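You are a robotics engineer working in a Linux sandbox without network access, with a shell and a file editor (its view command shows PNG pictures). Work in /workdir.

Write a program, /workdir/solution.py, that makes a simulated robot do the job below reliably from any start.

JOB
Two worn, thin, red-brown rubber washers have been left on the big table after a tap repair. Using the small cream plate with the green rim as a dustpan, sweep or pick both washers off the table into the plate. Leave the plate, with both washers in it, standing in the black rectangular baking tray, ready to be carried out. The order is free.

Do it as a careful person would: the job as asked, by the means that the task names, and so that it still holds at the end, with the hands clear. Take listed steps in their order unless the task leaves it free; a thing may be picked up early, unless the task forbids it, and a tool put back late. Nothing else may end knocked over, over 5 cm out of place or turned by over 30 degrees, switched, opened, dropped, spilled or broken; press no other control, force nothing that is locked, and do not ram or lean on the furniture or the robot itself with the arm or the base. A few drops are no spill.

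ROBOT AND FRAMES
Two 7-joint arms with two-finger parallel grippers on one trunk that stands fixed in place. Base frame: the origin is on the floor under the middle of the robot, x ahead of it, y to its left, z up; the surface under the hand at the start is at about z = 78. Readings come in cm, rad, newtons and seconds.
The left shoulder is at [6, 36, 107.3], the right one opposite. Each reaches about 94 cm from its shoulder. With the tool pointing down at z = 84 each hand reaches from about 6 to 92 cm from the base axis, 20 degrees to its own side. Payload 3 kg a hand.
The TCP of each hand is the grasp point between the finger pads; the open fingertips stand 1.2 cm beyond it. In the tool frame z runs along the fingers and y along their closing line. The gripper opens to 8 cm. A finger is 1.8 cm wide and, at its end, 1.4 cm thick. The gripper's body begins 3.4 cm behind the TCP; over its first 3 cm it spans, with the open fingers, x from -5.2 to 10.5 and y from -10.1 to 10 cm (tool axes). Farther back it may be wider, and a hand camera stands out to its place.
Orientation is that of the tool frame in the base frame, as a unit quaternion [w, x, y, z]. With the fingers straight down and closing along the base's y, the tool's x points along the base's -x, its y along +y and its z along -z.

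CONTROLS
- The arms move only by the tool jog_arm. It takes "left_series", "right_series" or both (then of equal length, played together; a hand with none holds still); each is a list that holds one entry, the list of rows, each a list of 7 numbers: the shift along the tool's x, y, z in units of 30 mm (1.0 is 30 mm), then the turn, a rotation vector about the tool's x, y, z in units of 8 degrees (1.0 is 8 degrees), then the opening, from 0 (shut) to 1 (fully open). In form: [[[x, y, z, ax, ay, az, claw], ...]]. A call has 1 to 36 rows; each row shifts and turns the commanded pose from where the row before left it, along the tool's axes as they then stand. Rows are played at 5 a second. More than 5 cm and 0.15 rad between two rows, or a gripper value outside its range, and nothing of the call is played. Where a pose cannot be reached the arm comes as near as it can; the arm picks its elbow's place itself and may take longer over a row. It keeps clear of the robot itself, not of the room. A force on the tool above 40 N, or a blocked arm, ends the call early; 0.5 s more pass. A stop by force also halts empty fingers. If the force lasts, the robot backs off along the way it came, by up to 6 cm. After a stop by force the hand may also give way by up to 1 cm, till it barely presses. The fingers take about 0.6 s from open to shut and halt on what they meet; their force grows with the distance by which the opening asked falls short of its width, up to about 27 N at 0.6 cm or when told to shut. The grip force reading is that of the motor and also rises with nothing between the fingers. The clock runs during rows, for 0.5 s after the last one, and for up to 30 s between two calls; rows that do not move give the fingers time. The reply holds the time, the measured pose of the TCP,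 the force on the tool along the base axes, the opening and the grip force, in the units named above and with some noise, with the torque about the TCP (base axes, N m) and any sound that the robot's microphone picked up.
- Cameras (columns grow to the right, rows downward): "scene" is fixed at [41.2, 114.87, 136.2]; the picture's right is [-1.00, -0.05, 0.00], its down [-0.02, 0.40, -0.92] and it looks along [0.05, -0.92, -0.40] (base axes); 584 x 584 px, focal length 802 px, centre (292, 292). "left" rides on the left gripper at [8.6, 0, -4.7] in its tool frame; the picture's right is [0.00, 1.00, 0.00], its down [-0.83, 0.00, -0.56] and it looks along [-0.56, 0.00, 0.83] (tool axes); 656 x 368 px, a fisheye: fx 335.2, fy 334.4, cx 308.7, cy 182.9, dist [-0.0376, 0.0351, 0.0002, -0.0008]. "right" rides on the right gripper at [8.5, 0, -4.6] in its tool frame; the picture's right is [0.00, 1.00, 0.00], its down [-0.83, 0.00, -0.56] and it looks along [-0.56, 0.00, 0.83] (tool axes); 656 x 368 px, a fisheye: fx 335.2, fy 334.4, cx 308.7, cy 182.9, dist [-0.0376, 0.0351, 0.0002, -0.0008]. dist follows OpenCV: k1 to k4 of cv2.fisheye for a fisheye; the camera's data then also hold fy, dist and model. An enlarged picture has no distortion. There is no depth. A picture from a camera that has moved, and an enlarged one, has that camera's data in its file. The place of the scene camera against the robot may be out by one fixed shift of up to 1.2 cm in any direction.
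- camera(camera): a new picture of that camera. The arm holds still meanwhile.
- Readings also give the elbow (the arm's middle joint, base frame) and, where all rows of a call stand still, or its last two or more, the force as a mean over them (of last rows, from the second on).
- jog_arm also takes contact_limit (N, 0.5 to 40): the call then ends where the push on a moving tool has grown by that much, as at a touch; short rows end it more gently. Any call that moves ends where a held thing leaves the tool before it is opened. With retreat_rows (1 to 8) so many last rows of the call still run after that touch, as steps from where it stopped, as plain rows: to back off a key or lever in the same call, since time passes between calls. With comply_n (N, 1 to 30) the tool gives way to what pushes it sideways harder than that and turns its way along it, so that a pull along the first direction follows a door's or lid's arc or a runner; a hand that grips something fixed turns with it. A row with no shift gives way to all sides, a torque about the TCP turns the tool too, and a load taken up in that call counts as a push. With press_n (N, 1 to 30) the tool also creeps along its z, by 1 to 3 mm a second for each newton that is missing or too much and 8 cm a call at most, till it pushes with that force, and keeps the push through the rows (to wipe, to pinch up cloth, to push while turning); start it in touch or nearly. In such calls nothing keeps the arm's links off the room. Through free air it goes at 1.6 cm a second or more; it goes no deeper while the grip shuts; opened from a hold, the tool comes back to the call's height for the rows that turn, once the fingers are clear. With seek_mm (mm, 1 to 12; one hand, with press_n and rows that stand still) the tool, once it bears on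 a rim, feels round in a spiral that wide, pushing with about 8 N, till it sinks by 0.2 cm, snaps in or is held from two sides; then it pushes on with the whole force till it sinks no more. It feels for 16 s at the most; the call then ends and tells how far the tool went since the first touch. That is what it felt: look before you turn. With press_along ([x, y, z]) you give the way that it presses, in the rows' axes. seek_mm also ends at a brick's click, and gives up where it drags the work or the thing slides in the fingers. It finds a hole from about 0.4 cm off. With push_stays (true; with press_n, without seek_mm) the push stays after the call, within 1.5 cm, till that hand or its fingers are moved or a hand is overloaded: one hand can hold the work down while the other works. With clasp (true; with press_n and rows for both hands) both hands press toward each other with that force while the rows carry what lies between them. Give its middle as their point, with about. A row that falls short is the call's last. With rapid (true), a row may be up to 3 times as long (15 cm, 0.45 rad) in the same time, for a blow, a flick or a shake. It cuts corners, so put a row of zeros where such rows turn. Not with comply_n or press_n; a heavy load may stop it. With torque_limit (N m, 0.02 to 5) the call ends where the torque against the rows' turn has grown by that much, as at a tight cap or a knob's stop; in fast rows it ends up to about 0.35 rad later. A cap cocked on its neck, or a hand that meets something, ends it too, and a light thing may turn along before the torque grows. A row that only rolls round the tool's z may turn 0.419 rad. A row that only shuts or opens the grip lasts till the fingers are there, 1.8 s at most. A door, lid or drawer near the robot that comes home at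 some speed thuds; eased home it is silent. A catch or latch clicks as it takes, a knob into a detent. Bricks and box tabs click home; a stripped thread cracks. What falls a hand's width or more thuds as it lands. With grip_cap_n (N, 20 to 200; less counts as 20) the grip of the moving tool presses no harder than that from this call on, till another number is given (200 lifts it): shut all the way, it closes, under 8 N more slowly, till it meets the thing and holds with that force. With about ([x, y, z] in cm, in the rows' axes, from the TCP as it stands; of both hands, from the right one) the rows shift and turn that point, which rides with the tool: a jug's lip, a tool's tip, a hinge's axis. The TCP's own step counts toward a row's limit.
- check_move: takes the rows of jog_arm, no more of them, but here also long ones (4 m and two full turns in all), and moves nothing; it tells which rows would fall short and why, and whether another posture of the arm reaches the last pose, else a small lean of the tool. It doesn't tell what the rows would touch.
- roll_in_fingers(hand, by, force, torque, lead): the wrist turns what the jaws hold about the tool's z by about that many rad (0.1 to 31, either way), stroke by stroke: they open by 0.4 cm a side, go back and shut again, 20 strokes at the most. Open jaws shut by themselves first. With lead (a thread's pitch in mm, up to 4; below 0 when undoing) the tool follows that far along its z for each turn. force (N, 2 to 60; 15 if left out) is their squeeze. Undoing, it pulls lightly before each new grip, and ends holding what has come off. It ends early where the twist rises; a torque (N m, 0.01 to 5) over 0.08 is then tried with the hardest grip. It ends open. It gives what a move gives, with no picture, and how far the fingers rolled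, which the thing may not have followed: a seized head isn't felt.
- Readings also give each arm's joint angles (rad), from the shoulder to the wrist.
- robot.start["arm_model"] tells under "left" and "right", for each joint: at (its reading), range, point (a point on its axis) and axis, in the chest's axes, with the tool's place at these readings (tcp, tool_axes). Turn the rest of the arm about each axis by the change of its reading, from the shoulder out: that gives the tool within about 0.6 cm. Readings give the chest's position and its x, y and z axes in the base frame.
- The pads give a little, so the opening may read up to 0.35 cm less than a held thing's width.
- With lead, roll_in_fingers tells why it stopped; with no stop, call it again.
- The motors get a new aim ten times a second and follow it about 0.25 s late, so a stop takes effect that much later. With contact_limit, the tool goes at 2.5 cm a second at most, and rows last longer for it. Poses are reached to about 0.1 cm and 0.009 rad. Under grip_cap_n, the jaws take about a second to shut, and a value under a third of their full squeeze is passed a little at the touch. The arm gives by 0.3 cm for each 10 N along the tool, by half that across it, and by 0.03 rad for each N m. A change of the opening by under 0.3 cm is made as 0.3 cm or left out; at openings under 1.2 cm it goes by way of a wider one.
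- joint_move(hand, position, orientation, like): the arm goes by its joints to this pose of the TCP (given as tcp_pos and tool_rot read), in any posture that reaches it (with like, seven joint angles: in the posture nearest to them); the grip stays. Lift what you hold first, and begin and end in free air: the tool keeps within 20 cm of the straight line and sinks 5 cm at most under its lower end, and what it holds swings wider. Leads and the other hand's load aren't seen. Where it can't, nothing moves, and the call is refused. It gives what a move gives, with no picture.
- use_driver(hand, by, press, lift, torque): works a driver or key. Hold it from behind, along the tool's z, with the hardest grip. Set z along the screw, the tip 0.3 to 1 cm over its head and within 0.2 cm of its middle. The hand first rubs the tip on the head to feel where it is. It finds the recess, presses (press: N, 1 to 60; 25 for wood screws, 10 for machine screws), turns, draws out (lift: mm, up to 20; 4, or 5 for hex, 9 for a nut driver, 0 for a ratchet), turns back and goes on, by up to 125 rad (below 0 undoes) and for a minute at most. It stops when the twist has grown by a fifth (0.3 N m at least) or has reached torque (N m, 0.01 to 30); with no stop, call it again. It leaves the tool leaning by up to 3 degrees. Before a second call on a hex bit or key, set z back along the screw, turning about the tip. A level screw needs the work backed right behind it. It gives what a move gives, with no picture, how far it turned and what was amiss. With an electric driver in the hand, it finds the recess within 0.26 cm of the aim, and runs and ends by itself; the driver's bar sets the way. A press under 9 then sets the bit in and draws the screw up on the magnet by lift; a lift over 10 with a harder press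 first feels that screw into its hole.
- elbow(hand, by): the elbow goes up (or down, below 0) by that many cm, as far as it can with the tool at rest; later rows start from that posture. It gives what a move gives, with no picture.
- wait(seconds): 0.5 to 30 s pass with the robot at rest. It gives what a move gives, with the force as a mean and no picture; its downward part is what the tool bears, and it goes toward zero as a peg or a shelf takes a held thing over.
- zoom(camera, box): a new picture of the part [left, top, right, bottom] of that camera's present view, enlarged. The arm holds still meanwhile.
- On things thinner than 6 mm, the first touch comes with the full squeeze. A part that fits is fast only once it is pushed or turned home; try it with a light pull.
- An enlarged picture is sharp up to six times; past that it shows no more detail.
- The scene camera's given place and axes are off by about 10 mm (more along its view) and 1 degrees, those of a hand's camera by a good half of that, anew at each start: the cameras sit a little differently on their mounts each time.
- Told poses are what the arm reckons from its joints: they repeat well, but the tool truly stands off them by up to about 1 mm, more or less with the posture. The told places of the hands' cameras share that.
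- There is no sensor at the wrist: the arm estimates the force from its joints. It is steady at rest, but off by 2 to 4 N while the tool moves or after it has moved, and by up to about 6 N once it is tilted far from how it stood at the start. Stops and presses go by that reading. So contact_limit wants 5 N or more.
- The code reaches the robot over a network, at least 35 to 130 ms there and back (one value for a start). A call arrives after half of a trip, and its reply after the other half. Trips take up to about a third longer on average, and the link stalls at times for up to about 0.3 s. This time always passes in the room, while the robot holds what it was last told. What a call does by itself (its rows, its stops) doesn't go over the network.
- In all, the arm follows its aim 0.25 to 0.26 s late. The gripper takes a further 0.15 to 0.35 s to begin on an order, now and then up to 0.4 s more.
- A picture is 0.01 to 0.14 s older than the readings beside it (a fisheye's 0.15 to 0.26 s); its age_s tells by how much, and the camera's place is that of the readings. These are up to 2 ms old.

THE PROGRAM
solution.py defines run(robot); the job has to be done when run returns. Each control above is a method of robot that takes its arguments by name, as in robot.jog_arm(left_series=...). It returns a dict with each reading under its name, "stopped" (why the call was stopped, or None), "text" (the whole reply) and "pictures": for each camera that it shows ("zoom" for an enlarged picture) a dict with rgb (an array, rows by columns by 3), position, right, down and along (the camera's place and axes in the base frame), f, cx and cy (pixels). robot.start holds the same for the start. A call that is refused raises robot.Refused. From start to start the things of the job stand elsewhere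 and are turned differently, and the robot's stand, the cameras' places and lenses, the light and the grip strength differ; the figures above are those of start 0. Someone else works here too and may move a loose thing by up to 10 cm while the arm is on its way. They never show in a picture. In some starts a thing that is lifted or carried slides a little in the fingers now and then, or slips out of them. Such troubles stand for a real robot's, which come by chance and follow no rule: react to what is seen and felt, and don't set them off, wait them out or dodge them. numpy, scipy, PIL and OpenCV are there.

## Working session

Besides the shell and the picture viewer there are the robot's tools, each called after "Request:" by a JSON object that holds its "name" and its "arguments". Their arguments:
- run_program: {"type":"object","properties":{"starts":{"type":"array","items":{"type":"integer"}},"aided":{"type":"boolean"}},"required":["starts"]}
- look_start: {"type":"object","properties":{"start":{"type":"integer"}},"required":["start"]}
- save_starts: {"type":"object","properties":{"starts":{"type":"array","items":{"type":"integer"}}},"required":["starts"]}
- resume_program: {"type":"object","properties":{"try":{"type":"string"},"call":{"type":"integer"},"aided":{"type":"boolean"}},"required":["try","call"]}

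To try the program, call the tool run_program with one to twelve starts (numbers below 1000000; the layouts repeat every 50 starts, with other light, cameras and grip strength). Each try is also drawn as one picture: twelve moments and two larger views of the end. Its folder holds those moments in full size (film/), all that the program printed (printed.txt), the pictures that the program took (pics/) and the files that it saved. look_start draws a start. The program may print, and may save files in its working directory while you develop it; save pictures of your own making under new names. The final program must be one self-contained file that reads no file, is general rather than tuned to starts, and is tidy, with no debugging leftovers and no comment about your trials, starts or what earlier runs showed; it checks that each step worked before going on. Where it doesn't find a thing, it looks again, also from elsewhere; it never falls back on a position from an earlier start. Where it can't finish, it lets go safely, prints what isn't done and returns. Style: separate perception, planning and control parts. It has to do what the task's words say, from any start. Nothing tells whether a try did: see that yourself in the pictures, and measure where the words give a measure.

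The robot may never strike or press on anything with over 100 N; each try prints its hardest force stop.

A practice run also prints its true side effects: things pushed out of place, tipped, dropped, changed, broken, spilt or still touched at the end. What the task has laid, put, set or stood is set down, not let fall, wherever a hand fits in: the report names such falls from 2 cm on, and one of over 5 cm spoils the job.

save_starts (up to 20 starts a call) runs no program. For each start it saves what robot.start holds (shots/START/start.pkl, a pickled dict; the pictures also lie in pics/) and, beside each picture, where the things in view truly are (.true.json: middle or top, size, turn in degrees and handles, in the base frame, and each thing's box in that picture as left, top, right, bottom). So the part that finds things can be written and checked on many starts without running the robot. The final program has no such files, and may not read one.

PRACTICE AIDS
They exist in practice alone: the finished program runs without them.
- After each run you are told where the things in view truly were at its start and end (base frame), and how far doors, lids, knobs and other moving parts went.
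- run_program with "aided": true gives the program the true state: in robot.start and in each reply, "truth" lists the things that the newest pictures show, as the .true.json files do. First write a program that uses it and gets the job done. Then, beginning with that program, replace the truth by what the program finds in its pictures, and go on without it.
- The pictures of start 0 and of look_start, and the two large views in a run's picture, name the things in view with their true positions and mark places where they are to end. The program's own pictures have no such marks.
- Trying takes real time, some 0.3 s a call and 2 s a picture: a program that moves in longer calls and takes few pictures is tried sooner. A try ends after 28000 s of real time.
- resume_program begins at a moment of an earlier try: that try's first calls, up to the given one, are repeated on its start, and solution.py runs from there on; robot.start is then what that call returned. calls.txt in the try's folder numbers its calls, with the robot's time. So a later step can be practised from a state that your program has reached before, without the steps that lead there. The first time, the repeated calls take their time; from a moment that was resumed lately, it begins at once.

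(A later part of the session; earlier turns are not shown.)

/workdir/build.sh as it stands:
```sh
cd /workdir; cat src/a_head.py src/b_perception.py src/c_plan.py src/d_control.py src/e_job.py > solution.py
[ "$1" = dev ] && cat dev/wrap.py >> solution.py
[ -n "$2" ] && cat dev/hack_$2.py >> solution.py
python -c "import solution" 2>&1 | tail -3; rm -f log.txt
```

```bash
cd /workdir && cat src/e_job.py; cat dev/wrap.py; cat dev/hack_rise.py; cat dev/brief.py
```

```text
# -------------------------------------------------------------------------------- job

PARKED = Pose(np.array([28.0, -42.0, 116.0]))
LOOKOUTS = [Pose(np.array([50.0, 8.0, 120.0]), lean=-20.0), Pose(np.array([42.0, 40.0, 120.0]), lean=-20.0),
            Pose(np.array([40.0, 0.0, 118.0]), yaw=-45.0, lean=-15.0), Pose(np.array([50.0, 25.0, 122.0])),
            Pose(np.array([36.0, 45.0, 118.0]), yaw=40.0, lean=-15.0)]
TRAVEL_Z = TABLE_Z + 15.0
ROUNDS, LOOKS = 16, 5
CARRY_LEG = 4.0                         # how far the plate is carried between two looks
MOST_DROOP, MOST_MISMATCH = 3.5, 12.0   # the plate still clears the tray's wall; the tray has not moved


class Job:
    def __init__(self, robot):
        self.robot = robot
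        self.hand, self.idle_hand = Hand(robot, "left"), Hand(robot, "right")
        self.scene = Scene()
        self.mount, self.cloth = None, None
        self.most_mismatch = MOST_MISMATCH
        self.working_pose = None    # the pose that the present step depends on

    # Looking.

    def look(self):
        picture = self.hand.picture()
        if self.cloth is None:
            self.cloth = cloth_shade(picture)
        mount = np.zeros(6) if self.mount is None else self.mount
        return View(picture, self.hand.pose, self.hand.opening, mount, self.cloth)

    def look_from(self, pose):
        with suppress(OutOfReach):
            self.travel(pose, FULL_OPENING)
        return self.look()

    def search(self, find):
        """Goes from lookout to lookout until something is found."""
        return next(filter(None, (find(self.look_from(pose)) for pose in LOOKOUTS)), None)

    def calibrate(self):
        """Measures how the camera sits on its mount, from three sides of the plate."""
        plates, views = [self.search(find_plate)], []
        for turn, height in ((40.0, 24.0), (-20.0, 21.0), (-80.0, 20.0)):
            if plates[-1] is not None:
                views.append(self.look_from(view_pose(plates[-1].xy, height, turn)))
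                plates.append(find_plate(views[-1]))
        if plates[-1] is None:
            raise Setback("the plate is not to be seen")
        mount, plate, misfit = fit_mount(views, plates[1:])
        if misfit > 0.07 or np.linalg.norm(mount[:3]) > 2.5 or np.linalg.norm(mount[3:]) > 3.0:
            raise Setback("the views of the plate do not agree")
        self.mount, self.scene.plate = mount, Plate(plate.xy, TABLE_Z)

    def tray_from_above(self, guess):
        for turn in (0.0, -40.0) if guess else ():
            view = self.look_from(view_pose(guess.xy, 36.0, turn))
            guess = guess_tray(view) or guess
            tray, share = fit_tray(view, guess)
            if share > 0.6:
                return tray
        return None

    def inspect_tray(self):
        tray = self.tray_from_above(self.scene.tray) or self.search(lambda view: self.tray_from_above(guess_tray(view)))
        if tray is None:
            raise Setback("the tray is not to be seen")
        self.scene.tray = tray

    def survey(self):
        """Finds the tray, the washers and whatever else stands on the table."""
        scene = self.scene
        views = [self.look_from(pose) for pose in LOOKOUTS[:2]]
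        scene.tray = guess_tray(views[1]) or guess_tray(views[0])
        self.inspect_tray()
        scene.surroundings = find_surroundings(views, scene.tray, scene.plate)
        for view in views[::-1]:
            self.note_washers(view)

    def note_plate(self, view, level=True):
        """Updates the plate's place; returns how far that is from the last one, or None if it is not seen."""
        scene = self.scene
        plate = fit_plate(view, scene.plate, level) or find_plate(view, level)
        if plate is None:
            return None
        shift = plate.xy - scene.plate.xy
        scene.washers = [replace(washer, xy=washer.xy + shift) if scene.is_on_plate(washer) else washer
                         for washer in scene.washers]
        scene.plate = Plate(plate.xy, scene.ground_at(plate.xy)) if plate.is_level else plate
        return float(np.linalg.norm(shift))

    def note_washers(self, view, centre=WORK_MIDDLE, half=WORK_HALF):
        """Notes and returns the washers in this part of the view; they replace the known ones near them."""
        scene, found = self.scene, []
        for washer in find_washers(view, TABLE_Z + TRAY_FLOOR, centre, half):
            washer = settled(view, washer, scene)
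            if scene.surroundings.room_around(washer.xy) > -2.0:
                found.append(washer)
        scene.washers = [old for old in scene.washers if all(distance(old.xy, new.xy) > 2.0 for new in found)] + found
        return found

    def inspect_plate(self):
        """Sees how the plate stands and what lies in it."""
        scene = self.scene
        for turn in (0.0, -30.0, 30.0, -60.0):
            view = self.look_from(view_pose(scene.plate.xy, 24.0, turn))
            shift = self.note_plate(view, level=False)
            if shift is None:
                self.search(lambda other: self.note_plate(other, level=False) is not None)
            elif shift < 4.0:
                scene.washers = [old for old in scene.washers if distance(old.xy, scene.plate.xy) > PLATE_RADIUS]
                self.note_washers(view, scene.plate.xy, PLATE_RADIUS)
                return
        raise Setback("the plate is not to be seen")

    # Moving.

    def travel(self, pose, opening):
        """Takes the empty hand to the pose, over the low things."""
        hand = self.hand
        shift, turn = hand.aim.with_z(0.0).span(pose.with_z(0.0))
        is_far = shift > 2.0 or turn > 25.0
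        if is_far and hand.aim.pos[2] < TRAVEL_Z:
            hand.move(hand.aim.with_z(TRAVEL_Z), pace=hand.CAREFUL)
        hand.set_opening(opening)
        if is_far and pose.pos[2] < TRAVEL_Z:
            if elbow_room(pose) < TIGHT_ELBOW_ROOM:
                hand.go_to(unfolded(pose.with_z(TRAVEL_Z + 5.0), TIGHT_ELBOW_ROOM + 2.0))
                hand.swing_elbow_in()
            hand.go_to(pose.with_z(TRAVEL_Z))
        hand.go_to(pose, pace=hand.FREE if pose.pos[2] >= TRAVEL_Z else hand.CAREFUL)
        hand.bend_wrist()

    # The washers.

    def next_washer(self):
        """The loose washer that is easiest to take, if the fingers fit round one."""
        scene = self.scene
        if not scene.loose_washers:
            self.search(lambda view: self.note_washers(view) and scene.loose_washers)
        rated = cheapest(scene.loose_washers, lambda washer: plan_washer_grasp(scene, washer)[0], 1)
        return next((washer for cost, washer in rated if cost < TOO_COSTLY), None)

    def tip_over(self, washer):
        start, end = plan_nudge(self.scene, washer)
        self.travel(start.shifted(LOOK_HEIGHT * UP), 0.0)
        self.hand.move(start, end, pace=self.hand.SLOW, limit=self.hand.BUMP_N)
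        self.hand.move(end.shifted(LOOK_HEIGHT * UP), pace=self.hand.CAREFUL)

    def reach_for_washer(self, washer):
        """Brings the open fingers over the washer; returns the grasp."""
        scene, height = self.scene, SPOT_HEIGHT
        for _ in range(LOOKS):
            self.working_pose = grasp = plan_washer_grasp(scene, washer)[1]
            self.travel(unfolded(grasp.shifted(height * UP), room=2.0), WASHER_OPENING)
            scene.washers.remove(washer)
            found = [other for other in self.note_washers(self.look(), washer.xy, 12.0) if not scene.is_in_plate(other)]
            if not found:
                raise Setback("the washer is not where it was")
            expected, washer = washer.xy, min(found, key=lambda other: distance(other.xy, washer.xy))
            if washer.is_standing:
                self.tip_over(washer)
            elif height == LOOK_HEIGHT and distance(washer.xy, expected) < 0.7:
                scene.washers.remove(washer)
                return grasp.shifted(at_height(washer.xy - expected, 0.0))
            height = SPOT_HEIGHT if washer.is_standing else LOOK_HEIGHT
        raise Setback("the washer does not stay in one place")

    def lay_washer_down(self, pose):
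        hand = self.hand
        if hand.feel_down(pose, beyond=-0.25) is not None:
            hand.move(hand.aim.shifted(0.2 * UP), pace=hand.SLOW)
        hand.set_opening(RELEASE_OPENING)

    def fetch_washer(self, washer, hold):
        """Picks the washer into the plate, to a place that leaves room for this hold."""
        hand, scene = self.hand, self.scene
        grasp = self.reach_for_washer(washer)
        hand.move(grasp.shifted(LOOK_HEIGHT * UP), pace=hand.SLOW)
        is_on_rim = scene.is_on_plate(washer)
        rise = hand.feel_down(grasp, beyond=0.25 if is_on_rim else 0.7)
        if rise is not None and rise > (0.6 if is_on_rim else 0.15):    # Shut there, they would wedge on its top.
            raise Setback("the fingers do not get down beside the washer")
        if is_on_rim:   # It curves up on both sides, so the fingers get lower close to the washer.
            hand.set_opening(RELEASE_OPENING)
            hand.feel_down(grasp, beyond=0.25)
        hand.set_opening(0.0)
        if not 1.6 < hand.opening < 2.7:
            raise Setback("the fingers missed the washer")
        carry_z = TABLE_Z + CARRY_HEIGHT + FINGERTIP
        hand.move(hand.aim.with_z(carry_z), pace=hand.CAREFUL)
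        for _ in range(LOOKS):
            cost, drop = plan_washer_drop(scene, hold)
            if cost > TOO_COSTLY:
                break
            self.working_pose = drop
            hand.go_to(drop.with_z(carry_z), pace=hand.CAREFUL)
            hand.bend_wrist()
            shift = self.note_plate(self.look())
            if shift is None:
                break
            if shift < 0.5:
                return self.lay_washer_down(drop)
        hand.go_to(grasp.with_z(carry_z), pace=hand.CAREFUL)
        raise Setback("the plate is not where it was")

    # The plate.

    def reach_for_plate(self):
        """Brings the open fingers over the plate's lip; returns the whole move."""
        hand, scene = self.hand, self.scene
        for _ in range(LOOKS):
            moves = plan_plate_moves(scene)
            move = next((move for move in moves[:3] + moves[3::6] if hand.can_follow(move.outline(hand.aim))), None)
            if move is None:
                raise Setback("the arm cannot bring the plate to the tray")
            self.working_pose = move.pickup.straddle()
            self.travel(self.working_pose.shifted(LOOK_HEIGHT * UP), HOOK_OPENING)
            shift = self.note_plate(self.look())
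            if shift is None:
                raise Setback("the plate is not where it was")
            if shift < 0.8:
                return replace(move, pickup=replace(move.pickup, plate=scene.plate))
        raise Setback("the plate does not stay in one place")

    def hook_plate(self, hold):
        """Brings one finger's pad under the plate's lip and shuts the fingers."""
        hand = self.hand
        hand.move(hold.straddle().shifted(LOOK_HEIGHT * UP), pace=hand.SLOW)
        rise = hand.feel_down(hold.straddle())
        if rise is None or abs(rise) > 0.3:
            raise Setback("the finger finds no flat ground beside the plate")
        hold = hold.on_ground(hold.plate.base + rise)
        try:
            hand.move(*hold.slide_in(), pace=hand.SLOW)
            hand.move_while_opening(hold.close_in())
            hand.set_opening(0.0)
            if not 1.8 < hand.opening < 2.9:
                raise Setback("the finger did not get under the plate's lip")
        except Setback:
            hand.move_while_opening(hold.unhook()[-2:])
            raise

    def carry_plate(self, move):
        """Carries the plate leg by leg over the tray; to a refuge instead, if it slides or the tray has moved."""
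        hand, scene = self.hand, self.scene
        shares = np.linspace(0.0, 1.0, int(distance(move.pickup.plate.xy, move.landing.plate.xy) / CARRY_LEG) + 2)
        for share, hold in zip(shares, move.way(shares)):
            is_through = hand.feel_way(hold.aloft())
            view = self.look()
            if not hand.is_holding:
                raise Setback("the plate slipped out of the fingers")
            hang = droop(view, hold.plate_aloft(), hand.pose.pos)
            if not is_through:
                trouble, refuge = "the plate is held up on its way", plan_refuge(scene, move, share - shares[1])
            elif hang > MOST_DROOP:
                trouble, refuge = "the plate has slid in the fingers", plan_refuge(scene, move, share)
            elif tray_mismatch(view, scene.tray, hold.plate_aloft().swung(hand.pose.pos, hang)) > self.most_mismatch:
                trouble, refuge = "the tray seems to have moved", 0.0
                self.most_mismatch *= 2.0   # A sheen on the tray looks alike and must not stop the job for good.
            else:
                continue
            hand.feel_way(*(hold.aloft() for hold in move.way(np.linspace(share, refuge, 6)[1:])))
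            raise Setback(trouble)

    def put_plate_down(self, hold):
        """Rolls the plate down and unhooks it; higher up, if the hand meets something on the way."""
        hand = self.hand
        for lift in (0.0, 1.2, TRAY_HEIGHT):
            if hand.has_lost_hold:
                break
            raised = hold.on_ground(hold.plate.base + lift)
            with suppress(Setback):
                if hand.is_holding:
                    hand.move(*raised.roll_down(), pace=hand.SLOW, limit=hand.FIRM_N)
                *stages, last = raised.unhook()
                to_come = [(pose, opening) for pose, opening in stages if opening > hand.asked_opening]
                hand.move_while_opening(to_come + [last], hand.FIRM_N)
                break
        hand.set_opening(HOOK_OPENING)
        hand.settle()
        hand.move(hand.aim.shifted(4.0 * UP), pace=hand.SLOW)

    def move_plate(self):
        hand, scene = self.hand, self.scene
        move = self.reach_for_plate()
        self.hook_plate(move.pickup)
        move = replace(move, pickup=move.pickup.pushed())
        scene.washers = [washer for washer in scene.washers if not scene.is_on_plate(washer)]
        try:
            hand.move(*move.pickup.roll_up(), pace=hand.SLOW)
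            if hand.opening > 1.2:
                raise Setback("the plate does not sit deep in the fingers")
            self.working_pose = None
            self.carry_plate(move)
        finally:
            hold = move.pickup.taken_along(hand.pose, scene)
            scene.plate = hold.plate
            self.put_plate_down(hold)

    def drag_plate(self):
        """Draws a perched plate onto flat ground with the fingertips in its well."""
        hand = self.hand
        pose, shift = plan_drag(self.scene)
        self.working_pose = pose
        self.travel(pose.shifted(LOOK_HEIGHT * UP), 0.0)
        if hand.feel_down(pose) is None:
            raise Setback("the plate is not where it was")
        hand.drag(shift)
        hand.move(hand.aim.shifted(4.0 * UP - 0.8 * shift / np.linalg.norm(shift)), pace=hand.SLOW)
        self.scene.plate = Plate(self.scene.plate.xy + shift[:2], TABLE_Z)

    # The whole.

    def recover(self):
        """Lays down a washer that the hand still holds and takes the hand up and clear."""
        hand = self.hand
        with suppress(Setback, self.robot.Refused):
            if hand.is_holding:
                self.lay_washer_down(hand.aim.with_z(TABLE_Z + FINGERTIP))
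            hand.move(hand.aim.with_z(max(hand.aim.pos[2], TRAVEL_Z)), pace=hand.CAREFUL)

    def take_stock(self):
        if self.mount is None:
            self.calibrate()
        if self.scene.surroundings is None:
            self.survey()
        else:
            self.inspect_tray()
        self.inspect_plate()

    def do_next_part(self):
        scene = self.scene
        if scene.plate_is_perched:
            return self.drag_plate()
        if scene.washers_missing > 0:
            hold = plan_plate_moves(scene)[0].pickup
            if plan_washer_drop(scene, hold)[0] < TOO_COSTLY and (washer := self.next_washer()):
                return self.fetch_washer(washer, hold)
        if scene.plate_in_tray:
            raise Setback("no washer is within the fingers' grasp")
        return self.move_plate()

    def run(self):
        with suppress(Setback, self.robot.Refused):
            self.idle_hand.move(self.idle_hand.aim.shifted([-8.0, 0.0, 3.0]), PARKED)
        for rounds_left in range(ROUNDS, -1, -1):
            self.working_pose = None
            try:
                self.take_stock()
                if not self.scene.shortfalls():
                    print("Done: the plate stands in the tray with both washers in it.")
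                    return
                if rounds_left:
                    self.do_next_part()
            except (Setback, self.robot.Refused) as setback:
                print(f"Setback: {setback}.")
                if self.working_pose is not None:
                    self.scene.mishaps.append(self.working_pose)
                self.recover()
        print(f"Not done: {'; '.join(self.scene.shortfalls() or ['the last look at the plate and the tray failed'])}.")


def run(robot):
    Job(robot).run()


# ---- dev wrapper
import pickle, builtins, traceback, time
_f = open('log.txt', 'w')
def _log(*a): builtins.print(*a, file=_f, flush=True)
def print(*a):
    _log('>>', *a); builtins.print(str(a[0])[:70])
class _Spy:
    def __init__(self, robot):
        self._r, self.start, self.Refused = robot, robot.start, robot.Refused
        self.t, self.pics, self.n, self.last, self.said = {}, [], 0, robot.start, {}
        self.take(robot.start)
    def take(self, reply):
        seen = {}
        for t in reply.get('truth', []):
            if 'size' in t: seen.setdefault(t['name'], []).append(t)
        for k, v in seen.items():
            if k == 'tap washer' and len(v) < 2 and k in self.t and len(self.t[k]) == 2:
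                old = self.t[k]; i = int(np.argmin([np.linalg.norm(np.subtract(o['centre'], v[0]['centre'])) for o in old])); old[i] = v[0]
            else: self.t[k] = v
    def line(self):
        out = []
        for k in ('small plate', 'baking tray', 'tap washer', 'cork', 'empty carboy'):
            s = ' '.join(f"{k.split()[-1]}({t['centre'][0]},{t['centre'][1]},{t['centre'][2]})/{t['tilt']}" for t in self.t.get(k, []))
            if s != self.said.get(k): out.append(s); self.said[k] = s
        return ' '.join(out)
    def __getattr__(self, name):
        fn = getattr(self._r, name)
        def call(**k):
            self.n += 1
            r = fn(**k); self.take(r)
            who = [f.name for f in traceback.extract_stack()[:-1] if not f.name.startswith('_') and f.name not in ('run', 'step', 'call', '<module>', 'main', '<lambda>')][-3:]
            if 'left_tcp_pos' in r: self.last = r
            note = (r.get('stopped') or '')[:90] + ''.join(' | ' + l[:110] for l in r['text'].split('\n') if 'reach' in l or 'short' in l or l.startswith('sound') or 'heard' in l)
            ch = self.line()
            if name != 'wait' or ch or note:
                L = self.last
                _log(f"{self.n} {'/'.join(who)} t{L['time']:.0f} p{np.round(L['left_tcp_pos'], 1).tolist()} w{L['left_opening']} F{np.round(L['left_contact_force']).astype(int).tolist()} q{np.round(L['left_joint angles'][3:], 1).tolist()} {ch} {'!! ' + note if note else ''}")
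            return r
        return call
def _wrap(spy):
    look = Job.look
    def logged(self):
        view = look(self)
        pic = dict(self._pic); pic['rgb'] = cv2.imencode('.png', pic['rgb'])[1]
        p = self.hand.pose
        spy.pics.append(dict(tag=[f.name for f in traceback.extract_stack()[:-1] if f.name not in ('look_from', 'search', '<lambda>')][-1], n=spy.n, pic=pic, truth=pickle.loads(pickle.dumps(spy.t)), pose=(p.pos, p.yaw, p.tilt, p.lean), opening=self.hand.opening, mount=self.mount))
        return view
    Job.look = logged
    picture = Hand.picture
    def keep(self):
        Job._pic = picture(self); return Job._pic
    Hand.picture = keep
def run(robot):
    spy = _Spy(robot); _wrap(spy)
    try: Job(spy).run()
    except Exception:
        _log(traceback.format_exc()); builtins.print('CRASH', traceback.format_exc()[-200:])
    finally: pickle.dump(spy.pics, open('log.pkl', 'wb'))
    finally: pickle.dump(spy.pics, open('log.pkl', 'wb'))

_feel = Hand.feel_down
def _feel2(hand, g, beyond=0.7):
    r = _feel(hand, g, beyond)
    _log(f"RISE {r if r is None else round(r, 2)} beyond {beyond} lean {g.lean} tilt {g.tilt} s{stretch(g):.0f}")
    return r
Hand.feel_down = _feel2
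import sys,re,glob,ast
# one line per event
for r in sorted(glob.glob(f'runs/{sys.argv[1]}_*'),key=lambda r:int(r.split('start')[1])):
    ev=[];last={};hold=False
    for l in open(r+'/log.txt'):
        n=l.split()[0] if l.strip() else ''
        if l.startswith('>>'): ev.append(l[3:].strip().replace('Setback: ','SB:').replace('stopped in row ','r').replace('(left hand): ','')[:48]); continue
        if not n.isdigit(): ev.append(l.strip()[:150]); continue
        who=l.split()[1]
        if '!!' in l and 'every row is in reach' not in l and not ('feel_down' in who and 'changed by as much' in l): ev.append(f"!{n}:{who.split('/')[-2] if '/' in who else who}:"+re.sub(r'stopped in row \d+ \(left hand\): ','',l.split('!!')[1].strip())[:32])
        for k in ('plate','tray','cork','carboy','washer'):
            m=re.findall(k+r'\(([-\d.]+),([-\d.]+),([-\d.]+)\)',l)
            if not m: continue
            P=[tuple(map(float,x)) for x in m]
            if k in last and len(P)==len(last[k]):
                d=max(min(((a[0]-b[0])**2+(a[1]-b[1])**2)**.5 for b in last[k]) for a in P)
                busy=any(w in who for w in ('carry_plate','hook_plate','feel_way','put_plate','drag_plate','move_plate/move')) and k in('plate','washer') or ('fetch_washer' in who and 'travel' not in who and k=='washer')
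                if d>0.7 and not busy: ev.append(f"{n}:{k} moved {d:.1f} in {who.split('/')[0]}")
            last[k]=P
    print(r[5:],'; '.join(ev))
```

```bash
cd /workdir && sh build.sh dev rise && tail -5 solution.py && ls runs | tail -5
```

```text
    finally: pickle.dump(spy.pics, open('log.pkl', 'wb'))
    ^^^^^^^
SyntaxError: invalid syntax
def _feel2(hand, g, beyond=0.7):
    r = _feel(hand, g, beyond)
    _log(f"RISE {r if r is None else round(r, 2)} beyond {beyond} lean {g.lean} tilt {g.tilt} s{stretch(g):.0f}")
    return r
Hand.feel_down = _feel2
036_start47
036_start71
036_start8
036_start97
037_start47
```

Request:
{"name": "run_program", "arguments": {"starts": [8,47,71,97,121,123,124], "aided": true}}

```text
start 8: the program crashed; ended at 0 s after 0 calls; force stops 0; side effects: none; picture: runs/038_start8/film.png
truly, at the start (base frame, cm): tap washer middle [61.7, -1.2, 78.1], turned 116.0 degrees; small plate middle [45.2, -30.9, 79.2], turned -139.0 degrees; tap washer middle [53.0, -20.2, 78.1], turned -37.0 degrees; baking tray middle [78.7, 9.4, 79.2], turned 121.0 degrees; cork middle [65.7, -16.2, 79.2], turned 45.0 degrees; empty carboy middle [72.4, -47.0, 103.0], turned 103.0 degrees
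truly, at the end (base frame, cm): tap washer middle [61.7, -1.2, 78.1], turned 116.0 degrees; small plate middle [45.2, -30.9, 79.2], turned -139.0 degrees; tap washer middle [53.0, -20.2, 78.1], turned -37.0 degrees; baking tray middle [78.7, 9.4, 79.2], turned 121.0 degrees; cork middle [65.7, -16.2, 79.2], turned 45.0 degrees; empty carboy middle [72.4, -47.0, 103.0], turned 103.0 degrees
Traceback (most recent call last):
  File "solution.py", line 1576
    finally: pickle.dump(spy.pics, open('log.pkl', 'wb'))
    ^^^^^^^
SyntaxError: invalid syntax

start 47: the program crashed; ended at 0 s after 0 calls; force stops 0; side effects: none; picture: runs/038_start47/film.png
truly, at the start (base frame, cm): tap washer middle [32.0, 41.0, 78.1], turned 90.0 degrees; small plate middle [33.6, 12.3, 79.2], turned -62.0 degrees; tap washer middle [43.5, 38.7, 78.1], turned -28.0 degrees; baking tray middle [49.3, 59.5, 79.2], turned -91.0 degrees; disc player plug middle [30.5, 85.0, 81.2], turned 90.0 degrees; cork middle [52.9, 35.0, 79.2], turned 90.0 degrees; empty carboy middle [79.5, 18.0, 103.0], turned 148.0 degrees; disc player cord middle [30.4, 97.4, 89.5]
truly, at the end (base frame, cm): tap washer middle [32.0, 41.0, 78.1], turned 90.0 degrees; small plate middle [33.6, 12.3, 79.2], turned -62.0 degrees; tap washer middle [43.5, 38.7, 78.1], turned -28.0 degrees; baking tray middle [49.3, 59.5, 79.2], turned -91.0 degrees; disc player plug middle [30.5, 85.0, 81.2], turned 90.0 degrees; cork middle [52.9, 35.0, 79.2], turned 90.0 degrees; empty carboy middle [79.5, 18.0, 103.0], turned 148.0 degrees; disc player cord middle [30.4, 97.4, 89.5]
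Traceback (most recent call last):
  File "solution.py", line 1576
    finally: pickle.dump(spy.pics, open('log.pkl', 'wb'))
    ^^^^^^^
SyntaxError: invalid syntax

start 71: the program crashed; ended at 0 s after 0 calls; force stops 0; side effects: none; picture: runs/038_start71/film.png
truly, at the start (base frame, cm): tap washer middle [34.5, 39.5, 78.1], turned -87.0 degrees; small plate middle [49.5, 5.9, 79.2], turned -94.0 degrees; tap washer middle [31.3, 23.9, 78.1], turned -66.0 degrees; baking tray middle [43.5, 58.5, 79.2], turned 10.0 degrees; cork middle [52.9, 35.0, 79.2], turned 90.0 degrees; empty carboy middle [79.5, 18.0, 103.0], turned 148.0 degrees; wrapped sweet middle [75.6, 64.0, 80.8], turned -52.0 degrees; wrapped sweet middle [74.3, 67.6, 79.2], turned -77.0 degrees; wrapped sweet middle [73.9, 71.4, 80.8], turned -102.0 degrees; disc player plug middle [30.5, 85.0, 81.2], turned 90.0 degrees; wrapped sweet middle [77.4, 68.0, 82.4], turned -98.0 degrees; wrapped sweet middle [78.9, 61.9, 79.2], turned -28.0 degrees; wrapped sweet middle [77.5, 68.8, 80.8], turned -80.0 degrees; wrapped sweet middle [82.5, 60.7, 80.8], turned 2.0 degrees; wrapped sweet middle [75.9, 74.7, 79.2], turned -127.0 degrees
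truly, at the end (base frame, cm): tap washer middle [34.5, 39.5, 78.1], turned -87.0 degrees; small plate middle [49.5, 5.9, 79.2], turned -94.0 degrees; tap washer middle [31.3, 23.9, 78.1], turned -66.0 degrees; baking tray middle [43.5, 58.5, 79.2], turned 10.0 degrees; cork middle [52.9, 35.0, 79.2], turned 90.0 degrees; empty carboy middle [79.5, 18.0, 103.0], turned 148.0 degrees; wrapped sweet middle [75.6, 64.0, 80.8], turned -52.0 degrees; wrapped sweet middle [74.3, 67.6, 79.2], turned -77.0 degrees; wrapped sweet middle [73.9, 71.4, 80.8], turned -102.0 degrees; disc player plug middle [30.5, 85.0, 81.2], turned 90.0 degrees; wrapped sweet middle [77.4, 68.0, 82.4], turned -98.0 degrees; wrapped sweet middle [78.9, 61.9, 79.2], turned -28.0 degrees; wrapped sweet middle [77.5, 68.8, 80.8], turned -80.0 degrees; wrapped sweet middle [82.5, 60.7, 80.8], turned 2.0 degrees; wrapped sweet middle [75.9, 74.7, 79.2], turned -127.0 degrees
Traceback (most recent call last):
  File "solution.py", line 1576
    finally: pickle.dump(spy.pics, open('log.pkl', 'wb'))
    ^^^^^^^
SyntaxError: invalid syntax

start 97: the program crashed; ended at 0 s after 0 calls; force stops 0; side effects: none; picture: runs/038_start97/film.png
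truly, at the start (base frame, cm): tap washer middle [32.0, 41.0, 78.1], turned 90.0 degrees; small plate middle [33.6, 12.3, 79.2], turned -62.0 degrees; tap washer middle [43.5, 38.7, 78.1], turned -28.0 degrees; baking tray middle [49.3, 59.5, 79.2], turned -91.0 degrees; cork middle [52.9, 35.0, 79.2], turned 90.0 degrees; disc player plug middle [30.5, 85.0, 81.2], turned 90.0 degrees; empty carboy middle [79.5, 18.0, 103.0], turned 148.0 degrees; wrapped sweet middle [75.6, 64.0, 80.8], turned -52.0 degrees; wrapped sweet middle [74.3, 67.7, 79.2], turned -77.0 degrees; wrapped sweet middle [73.9, 71.5, 80.8], turned -102.0 degrees
truly, at the end (base frame, cm): tap washer middle [32.0, 41.0, 78.1], turned 90.0 degrees; small plate middle [33.6, 12.3, 79.2], turned -62.0 degrees; tap washer middle [43.5, 38.7, 78.1], turned -28.0 degrees; baking tray middle [49.3, 59.5, 79.2], turned -91.0 degrees; cork middle [52.9, 35.0, 79.2], turned 90.0 degrees; disc player plug middle [30.5, 85.0, 81.2], turned 90.0 degrees; empty carboy middle [79.5, 18.0, 103.0], turned 148.0 degrees; wrapped sweet middle [75.6, 64.0, 80.8], turned -52.0 degrees; wrapped sweet middle [74.3, 67.7, 79.2], turned -77.0 degrees; wrapped sweet middle [73.9, 71.5, 80.8], turned -102.0 degrees
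Traceback (most recent call last):
  File "solution.py", line 1576
    finally: pickle.dump(spy.pics, open('log.pkl', 'wb'))
    ^^^^^^^
SyntaxError: invalid syntax

start 121: the program crashed; ended at 0 s after 0 calls; force stops 0; side effects: none; picture: runs/038_start121/film.png
truly, at the start (base frame, cm): tap washer middle [34.5, 39.5, 78.1], turned -87.0 degrees; small plate middle [49.5, 5.9, 79.2], turned -94.0 degrees; tap washer middle [31.3, 23.9, 78.1], turned -66.0 degrees; baking tray middle [43.5, 58.5, 79.2], turned 10.0 degrees; cork middle [52.9, 35.0, 79.2], turned 90.0 degrees; empty carboy middle [79.5, 18.0, 103.0], turned 148.0 degrees; disc player plug middle [30.5, 85.0, 81.2], turned 90.0 degrees; wrapped sweet middle [75.6, 64.0, 80.8], turned -52.0 degrees; wrapped sweet middle [74.3, 67.6, 79.2], turned -77.0 degrees; wrapped sweet middle [73.9, 71.4, 80.8], turned -102.0 degrees; wrapped sweet middle [77.4, 68.0, 82.4], turned -98.0 degrees; wrapped sweet middle [78.9, 61.9, 79.2], turned -28.0 degrees; wrapped sweet middle [77.5, 68.8, 80.8], turned -80.0 degrees; wrapped sweet middle [77.4, 69.5, 79.2], turned -89.0 degrees
truly, at the end (base frame, cm): tap washer middle [34.5, 39.5, 78.1], turned -87.0 degrees; small plate middle [49.5, 5.9, 79.2], turned -94.0 degrees; tap washer middle [31.3, 23.9, 78.1], turned -66.0 degrees; baking tray middle [43.5, 58.5, 79.2], turned 10.0 degrees; cork middle [52.9, 35.0, 79.2], turned 90.0 degrees; empty carboy middle [79.5, 18.0, 103.0], turned 148.0 degrees; disc player plug middle [30.5, 85.0, 81.2], turned 90.0 degrees; wrapped sweet middle [75.6, 64.0, 80.8], turned -52.0 degrees; wrapped sweet middle [74.3, 67.6, 79.2], turned -77.0 degrees; wrapped sweet middle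 [73.9, 71.4, 80.8], turned -102.0 degrees; wrapped sweet middle [77.4, 68.0, 82.4], turned -98.0 degrees; wrapped sweet middle [78.9, 61.9, 79.2], turned -28.0 degrees; wrapped sweet middle [77.5, 68.8, 80.8], turned -80.0 degrees; wrapped sweet middle [77.4, 69.5, 79.2], turned -89.0 degrees
Traceback (most recent call last):
  File "solution.py", line 1576
    finally: pickle.dump(spy.pics, open('log.pkl', 'wb'))
    ^^^^^^^
SyntaxError: invalid syntax

start 123: the program crashed; ended at 0 s after 0 calls; force stops 0; side effects: none; picture: runs/038_start123/film.png
truly, at the start (base frame, cm): tap washer middle [37.6, 39.6, 78.1], turned 90.0 degrees; small plate middle [45.0, 5.4, 79.2], turned -61.0 degrees; tap washer middle [37.0, 31.8, 78.1], turned 176.0 degrees; baking tray middle [38.2, 59.8, 79.2], turned -17.0 degrees; cork middle [52.9, 35.0, 79.2], turned 90.0 degrees; empty carboy middle [79.5, 18.0, 103.0], turned 148.0 degrees; disc player plug middle [30.5, 85.0, 81.2], turned 90.0 degrees; wrapped sweet middle [75.6, 64.0, 80.8], turned -52.0 degrees; wrapped sweet middle [74.3, 67.7, 79.2], turned -77.0 degrees; wrapped sweet middle [73.9, 71.5, 80.8], turned -102.0 degrees; wrapped sweet middle [77.4, 68.1, 82.4], turned -98.0 degrees; wrapped sweet middle [78.8, 62.0, 79.2], turned -28.0 degrees; wrapped sweet middle [77.5, 68.8, 80.8], turned -80.0 degrees
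truly, at the end (base frame, cm): tap washer middle [37.6, 39.6, 78.1], turned 90.0 degrees; small plate middle [45.0, 5.4, 79.2], turned -61.0 degrees; tap washer middle [37.0, 31.8, 78.1], turned 176.0 degrees; baking tray middle [38.2, 59.8, 79.2], turned -17.0 degrees; cork middle [52.9, 35.0, 79.2], turned 90.0 degrees; empty carboy middle [79.5, 18.0, 103.0], turned 148.0 degrees; disc player plug middle [30.5, 85.0, 81.2], turned 90.0 degrees; wrapped sweet middle [75.6, 64.0, 80.8], turned -52.0 degrees; wrapped sweet middle [74.3, 67.7, 79.2], turned -77.0 degrees; wrapped sweet middle [73.9, 71.5, 80.8], turned -102.0 degrees; wrapped sweet middle [77.4, 68.1, 82.4], turned -98.0 degrees; wrapped sweet middle [78.8, 62.0, 79.2], turned -28.0 degrees; wrapped sweet middle [77.5, 68.8, 80.8], turned -80.0 degrees
Traceback (most recent call last):
  File "solution.py", line 1576
    finally: pickle.dump(spy.pics, open('log.pkl', 'wb'))
    ^^^^^^^
SyntaxError: invalid syntax

start 124: the program crashed; ended at 0 s after 0 calls; force stops 0; side effects: none; picture: runs/038_start124/film.png
truly, at the start (base frame, cm): tap washer middle [36.9, 42.4, 78.1], turned 2.0 degrees; small plate middle [32.8, 20.9, 79.2], turned 112.0 degrees; tap washer middle [47.0, 33.5, 78.1], turned -175.0 degrees; baking tray middle [53.5, 62.1, 79.2], turned -92.0 degrees; cork middle [52.9, 35.0, 79.2], turned 90.0 degrees; empty carboy middle [79.5, 18.0, 103.0], turned 148.0 degrees; disc player plug middle [30.5, 85.0, 81.2], turned 90.0 degrees
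truly, at the end (base frame, cm): tap washer middle [36.9, 42.4, 78.1], turned 2.0 degrees; small plate middle [32.8, 20.9, 79.2], turned 112.0 degrees; tap washer middle [47.0, 33.5, 78.1], turned -175.0 degrees; baking tray middle [53.5, 62.1, 79.2], turned -92.0 degrees; cork middle [52.9, 35.0, 79.2], turned 90.0 degrees; empty carboy middle [79.5, 18.0, 103.0], turned 148.0 degrees; disc player plug middle [30.5, 85.0, 81.2], turned 90.0 degrees
Traceback (most recent call last):
  File "solution.py", line 1576
    finally: pickle.dump(spy.pics, open('log.pkl', 'wb'))
    ^^^^^^^
SyntaxError: invalid syntax
```

```bash
cd /workdir && tail -4 dev/wrap.py && grep -c "finally: pickle" dev/wrap.py dev/hack_rise.py; head -3 dev/hack_rise.py
```

```text
    try: Job(spy).run()
    except Exception:
        _log(traceback.format_exc()); builtins.print('CRASH', traceback.format_exc()[-200:])
    finally: pickle.dump(spy.pics, open('log.pkl', 'wb'))
dev/wrap.py:1
dev/hack_rise.py:1
    finally: pickle.dump(spy.pics, open('log.pkl', 'wb'))

_feel = Hand.feel_down
```

```bash
cd /workdir && sed -i 1d dev/hack_rise.py && sh build.sh dev rise && python -m py_compile solution.py && echo BUILD_OK; grep -l "finally: pickle" dev/hack_*.py
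```

```text
BUILD_OK
```

Request:
{"name": "run_program", "arguments": {"starts": [8,47,71,97,121,123,124], "aided": true}}

```text
start 8: the program ran to its end; ended at 266 s after 169 calls; force stops 0; side effects: none; picture: runs/039_start8/film.png
truly, at the start (base frame, cm): tap washer middle [61.7, -1.2, 78.1], turned 116.0 degrees; small plate middle [45.2, -30.9, 79.2], turned -139.0 degrees; tap washer middle [53.0, -20.2, 78.1], turned -37.0 degrees; baking tray middle [78.7, 9.4, 79.2], turned 121.0 degrees; cork middle [65.7, -16.2, 79.2], turned 45.0 degrees; empty carboy middle [72.4, -47.0, 103.0], turned 103.0 degrees
truly, at the end (base frame, cm): tap washer middle [81.1, 10.3, 79.0], turned 83.0 degrees; small plate middle [79.9, 8.0, 79.6], turned -138.0 degrees; tap washer middle [81.7, 6.2, 79.0], turned 15.0 degrees; baking tray middle [78.7, 9.4, 79.2], turned 121.0 degrees; disc player plug middle [85.2, 35.0, 81.2], turned 45.0 degrees; cork middle [65.7, -16.2, 79.2], turned 45.0 degrees; disc player cord middle [94.0, 43.8, 89.5]; wrapped sweet middle [102.3, -11.8, 80.8], turned -97.0 degrees; wrapped sweet middle [106.3, -5.3, 80.8], turned -147.0 degrees; wrapped sweet middle [103.9, -8.3, 79.2], turned -122.0 degrees; wrapped sweet middle [106.4, -10.2, 82.4], turned -143.0 degrees; wrapped sweet middle [107.0, -9.7, 80.8], turned -125.0 degrees
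Done: the plate stands in the tray with both washers in it.

start 47: the program ran to its end; ended at 276 s after 172 calls; force stops 0; side effects: none; picture: runs/039_start47/film.png
truly, at the start (base frame, cm): tap washer middle [32.0, 41.0, 78.1], turned 90.0 degrees; small plate middle [33.6, 12.3, 79.2], turned -62.0 degrees; tap washer middle [43.5, 38.7, 78.1], turned -28.0 degrees; baking tray middle [49.3, 59.5, 79.2], turned -91.0 degrees; disc player plug middle [30.5, 85.0, 81.2], turned 90.0 degrees; cork middle [52.9, 35.0, 79.2], turned 90.0 degrees; empty carboy middle [79.5, 18.0, 103.0], turned 148.0 degrees; disc player cord middle [30.4, 97.4, 89.5]
truly, at the end (base frame, cm): tap washer middle [45.0, 58.0, 79.0], turned 86.0 degrees; small plate middle [48.4, 59.4, 79.6], turned -54.0 degrees; tap washer middle [48.4, 56.6, 79.0], turned -9.0 degrees; baking tray middle [49.3, 59.5, 79.2], turned -91.0 degrees; cork middle [52.9, 35.0, 79.2], turned 90.0 degrees; disc player plug middle [30.5, 85.0, 81.2], turned 90.0 degrees; wrapped sweet middle [75.6, 64.0, 80.8], turned -52.0 degrees; wrapped sweet middle [74.3, 67.7, 79.2], turned -77.0 degrees; wrapped sweet middle [73.9, 71.5, 80.8], turned -102.0 degrees; wrapped sweet middle [77.4, 68.1, 82.4], turned -98.0 degrees; wrapped sweet middle [77.5, 68.8, 80.8], turned -80.0 degrees; wrapped sweet middle [78.8, 62.0, 79.2], turned -28.0 degrees; wrapped sweet middle [77.4, 69.5, 79.2], turned -89.0 degrees; wrapped sweet middle [75.9, 74.8, 79.2], turned -127.0 degrees; disc player cord middle [30.4, 97.4, 89.5]
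Done: the plate stands in the tray with both washers in it.

start 71: the program ran to its end; ended at 288 s after 179 calls; force stops 0; side effects: none; picture: runs/039_start71/film.png
truly, at the start (base frame, cm): tap washer middle [34.5, 39.5, 78.1], turned -87.0 degrees; small plate middle [49.5, 5.9, 79.2], turned -94.0 degrees; tap washer middle [31.3, 23.9, 78.1], turned -66.0 degrees; baking tray middle [43.5, 58.5, 79.2], turned 10.0 degrees; cork middle [52.9, 35.0, 79.2], turned 90.0 degrees; empty carboy middle [79.5, 18.0, 103.0], turned 148.0 degrees; wrapped sweet middle [75.6, 64.0, 80.8], turned -52.0 degrees; wrapped sweet middle [74.3, 67.6, 79.2], turned -77.0 degrees; wrapped sweet middle [73.9, 71.4, 80.8], turned -102.0 degrees; disc player plug middle [30.5, 85.0, 81.2], turned 90.0 degrees; wrapped sweet middle [77.4, 68.0, 82.4], turned -98.0 degrees; wrapped sweet middle [78.9, 61.9, 79.2], turned -28.0 degrees; wrapped sweet middle [77.5, 68.8, 80.8], turned -80.0 degrees; wrapped sweet middle [82.5, 60.7, 80.8], turned 2.0 degrees; wrapped sweet middle [75.9, 74.7, 79.2], turned -127.0 degrees
truly, at the end (base frame, cm): tap washer middle [43.9, 56.3, 79.0], turned -121.0 degrees; small plate middle [43.4, 58.2, 79.6], turned -126.0 degrees; tap washer middle [41.1, 57.2, 79.0], turned 171.0 degrees; baking tray middle [43.5, 58.5, 79.2], turned 10.0 degrees; cork middle [52.9, 35.0, 79.2], turned 90.0 degrees; disc player plug middle [30.5, 85.0, 81.2], turned 90.0 degrees; wrapped sweet middle [75.6, 64.0, 80.8], turned -52.0 degrees
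Done: the plate stands in the tray with both washers in it.

start 97: the program ran to its end; ended at 287 s after 175 calls; force stops 0; side effects: none; picture: runs/039_start97/film.png
truly, at the start (base frame, cm): tap washer middle [32.0, 41.0, 78.1], turned 90.0 degrees; small plate middle [33.6, 12.3, 79.2], turned -62.0 degrees; tap washer middle [43.5, 38.7, 78.1], turned -28.0 degrees; baking tray middle [49.3, 59.5, 79.2], turned -91.0 degrees; cork middle [52.9, 35.0, 79.2], turned 90.0 degrees; disc player plug middle [30.5, 85.0, 81.2], turned 90.0 degrees; empty carboy middle [79.5, 18.0, 103.0], turned 148.0 degrees; wrapped sweet middle [75.6, 64.0, 80.8], turned -52.0 degrees; wrapped sweet middle [74.3, 67.7, 79.2], turned -77.0 degrees; wrapped sweet middle [73.9, 71.5, 80.8], turned -102.0 degrees
truly, at the end (base frame, cm): tap washer middle [49.5, 63.5, 79.0], turned 92.0 degrees; small plate middle [52.6, 64.8, 79.6], turned -51.0 degrees; tap washer middle [52.7, 61.4, 79.0], turned -7.0 degrees; baking tray middle [53.1, 64.9, 79.2], turned -90.0 degrees; disc player plug middle [30.5, 85.0, 81.2], turned 90.0 degrees; cork middle [52.9, 35.0, 79.2], turned 90.0 degrees; wrapped sweet middle [75.6, 64.0, 80.8], turned -52.0 degrees; wrapped sweet middle [73.9, 71.5, 80.8], turned -102.0 degrees; wrapped sweet middle [74.3, 67.7, 79.2], turned -77.0 degrees; wrapped sweet middle [77.4, 68.1, 82.4], turned -98.0 degrees; wrapped sweet middle [77.5, 68.8, 80.8], turned -80.0 degrees; wrapped sweet middle [77.4, 69.5, 79.2], turned -89.0 degrees; wrapped sweet middle [78.8, 62.0, 79.2], turned -28.0 degrees; wrapped sweet middle [75.9, 74.8, 79.2], turned -127.0 degrees; wrapped sweet middle [82.5, 60.7, 80.8], turned 2.0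 degrees; wrapped sweet middle [82.5, 69.5, 82.4], turned -84.0 degrees
Done: the plate stands in the tray with both washers in it.

start 121: the program ran to its end; ended at 287 s after 177 calls; force stops 0; side effects: none; picture: runs/039_start121/film.png
truly, at the start (base frame, cm): tap washer middle [34.5, 39.5, 78.1], turned -87.0 degrees; small plate middle [49.5, 5.9, 79.2], turned -94.0 degrees; tap washer middle [31.3, 23.9, 78.1], turned -66.0 degrees; baking tray middle [43.5, 58.5, 79.2], turned 10.0 degrees; cork middle [52.9, 35.0, 79.2], turned 90.0 degrees; empty carboy middle [79.5, 18.0, 103.0], turned 148.0 degrees; disc player plug middle [30.5, 85.0, 81.2], turned 90.0 degrees; wrapped sweet middle [75.6, 64.0, 80.8], turned -52.0 degrees; wrapped sweet middle [74.3, 67.6, 79.2], turned -77.0 degrees; wrapped sweet middle [73.9, 71.4, 80.8], turned -102.0 degrees; wrapped sweet middle [77.4, 68.0, 82.4], turned -98.0 degrees; wrapped sweet middle [78.9, 61.9, 79.2], turned -28.0 degrees; wrapped sweet middle [77.5, 68.8, 80.8], turned -80.0 degrees; wrapped sweet middle [77.4, 69.5, 79.2], turned -89.0 degrees
truly, at the end (base frame, cm): tap washer middle [42.8, 61.2, 79.0], turned 44.0 degrees; small plate middle [43.5, 58.9, 79.6], turned 40.0 degrees; tap washer middle [40.8, 58.4, 79.0], turned 22.0 degrees; baking tray middle [43.5, 58.5, 79.2], turned 10.0 degrees; cork middle [52.9, 35.0, 79.2], turned 90.0 degrees; disc player plug middle [30.5, 85.0, 81.2], turned 90.0 degrees; wrapped sweet middle [75.6, 64.0, 80.8], turned -52.0 degrees
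Done: the plate stands in the tray with both washers in it.

start 123: the program ran to its end; ended at 284 s after 177 calls; force stops 0; side effects: none; picture: runs/039_start123/film.png
truly, at the start (base frame, cm): tap washer middle [37.6, 39.6, 78.1], turned 90.0 degrees; small plate middle [45.0, 5.4, 79.2], turned -61.0 degrees; tap washer middle [37.0, 31.8, 78.1], turned 176.0 degrees; baking tray middle [38.2, 59.8, 79.2], turned -17.0 degrees; cork middle [52.9, 35.0, 79.2], turned 90.0 degrees; empty carboy middle [79.5, 18.0, 103.0], turned 148.0 degrees; disc player plug middle [30.5, 85.0, 81.2], turned 90.0 degrees; wrapped sweet middle [75.6, 64.0, 80.8], turned -52.0 degrees; wrapped sweet middle [74.3, 67.7, 79.2], turned -77.0 degrees; wrapped sweet middle [73.9, 71.5, 80.8], turned -102.0 degrees; wrapped sweet middle [77.4, 68.1, 82.4], turned -98.0 degrees; wrapped sweet middle [78.8, 62.0, 79.2], turned -28.0 degrees; wrapped sweet middle [77.5, 68.8, 80.8], turned -80.0 degrees
truly, at the end (base frame, cm): tap washer middle [40.4, 55.4, 79.0], turned 72.0 degrees; small plate middle [38.5, 59.6, 79.6], turned -50.0 degrees; tap washer middle [37.1, 55.2, 79.0], turned -150.0 degrees; baking tray middle [38.2, 59.8, 79.2], turned -17.0 degrees; disc player plug middle [30.5, 85.0, 81.2], turned 90.0 degrees; cork middle [52.9, 35.0, 79.2], turned 90.0 degrees; disc player cord middle [30.4, 97.4, 89.5]
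Done: the plate stands in the tray with both washers in it.

start 124: the program ran to its end; ended at 263 s after 170 calls; force stops 0; side effects: none; picture: runs/039_start124/film.png
truly, at the start (base frame, cm): tap washer middle [36.9, 42.4, 78.1], turned 2.0 degrees; small plate middle [32.8, 20.9, 79.2], turned 112.0 degrees; tap washer middle [47.0, 33.5, 78.1], turned -175.0 degrees; baking tray middle [53.5, 62.1, 79.2], turned -92.0 degrees; cork middle [52.9, 35.0, 79.2], turned 90.0 degrees; empty carboy middle [79.5, 18.0, 103.0], turned 148.0 degrees; disc player plug middle [30.5, 85.0, 81.2], turned 90.0 degrees
truly, at the end (base frame, cm): tap washer middle [50.1, 61.8, 79.0], turned -4.0 degrees; small plate middle [53.3, 61.8, 79.6], turned 125.0 degrees; tap washer middle [53.6, 59.8, 79.0], turned 158.0 degrees; baking tray middle [53.5, 62.1, 79.2], turned -91.0 degrees; cork middle [52.9, 35.0, 79.2], turned 90.0 degrees; wrapped sweet middle [75.6, 64.0, 80.8], turned -52.0 degrees; wrapped sweet middle [73.9, 71.4, 80.8], turned -102.0 degrees; wrapped sweet middle [74.3, 67.6, 79.2], turned -77.0 degrees; disc player plug middle [30.5, 85.0, 81.2], turned 90.0 degrees; wrapped sweet middle [77.4, 68.0, 82.4], turned -98.0 degrees; wrapped sweet middle [77.5, 68.8, 80.8], turned -80.0 degrees; wrapped sweet middle [78.9, 61.9, 79.2], turned -28.0 degrees; wrapped sweet middle [77.4, 69.5, 79.2], turned -89.0 degrees; wrapped sweet middle [75.9, 74.7, 79.2], turned -127.0 degrees; wrapped sweet middle [82.5, 60.7, 80.8], turned 2.0 degrees; wrapped sweet middle [82.5, 69.5, 82.4], turned -84.0 degrees
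Done: the plate stands in the tray with both washers in it.
```

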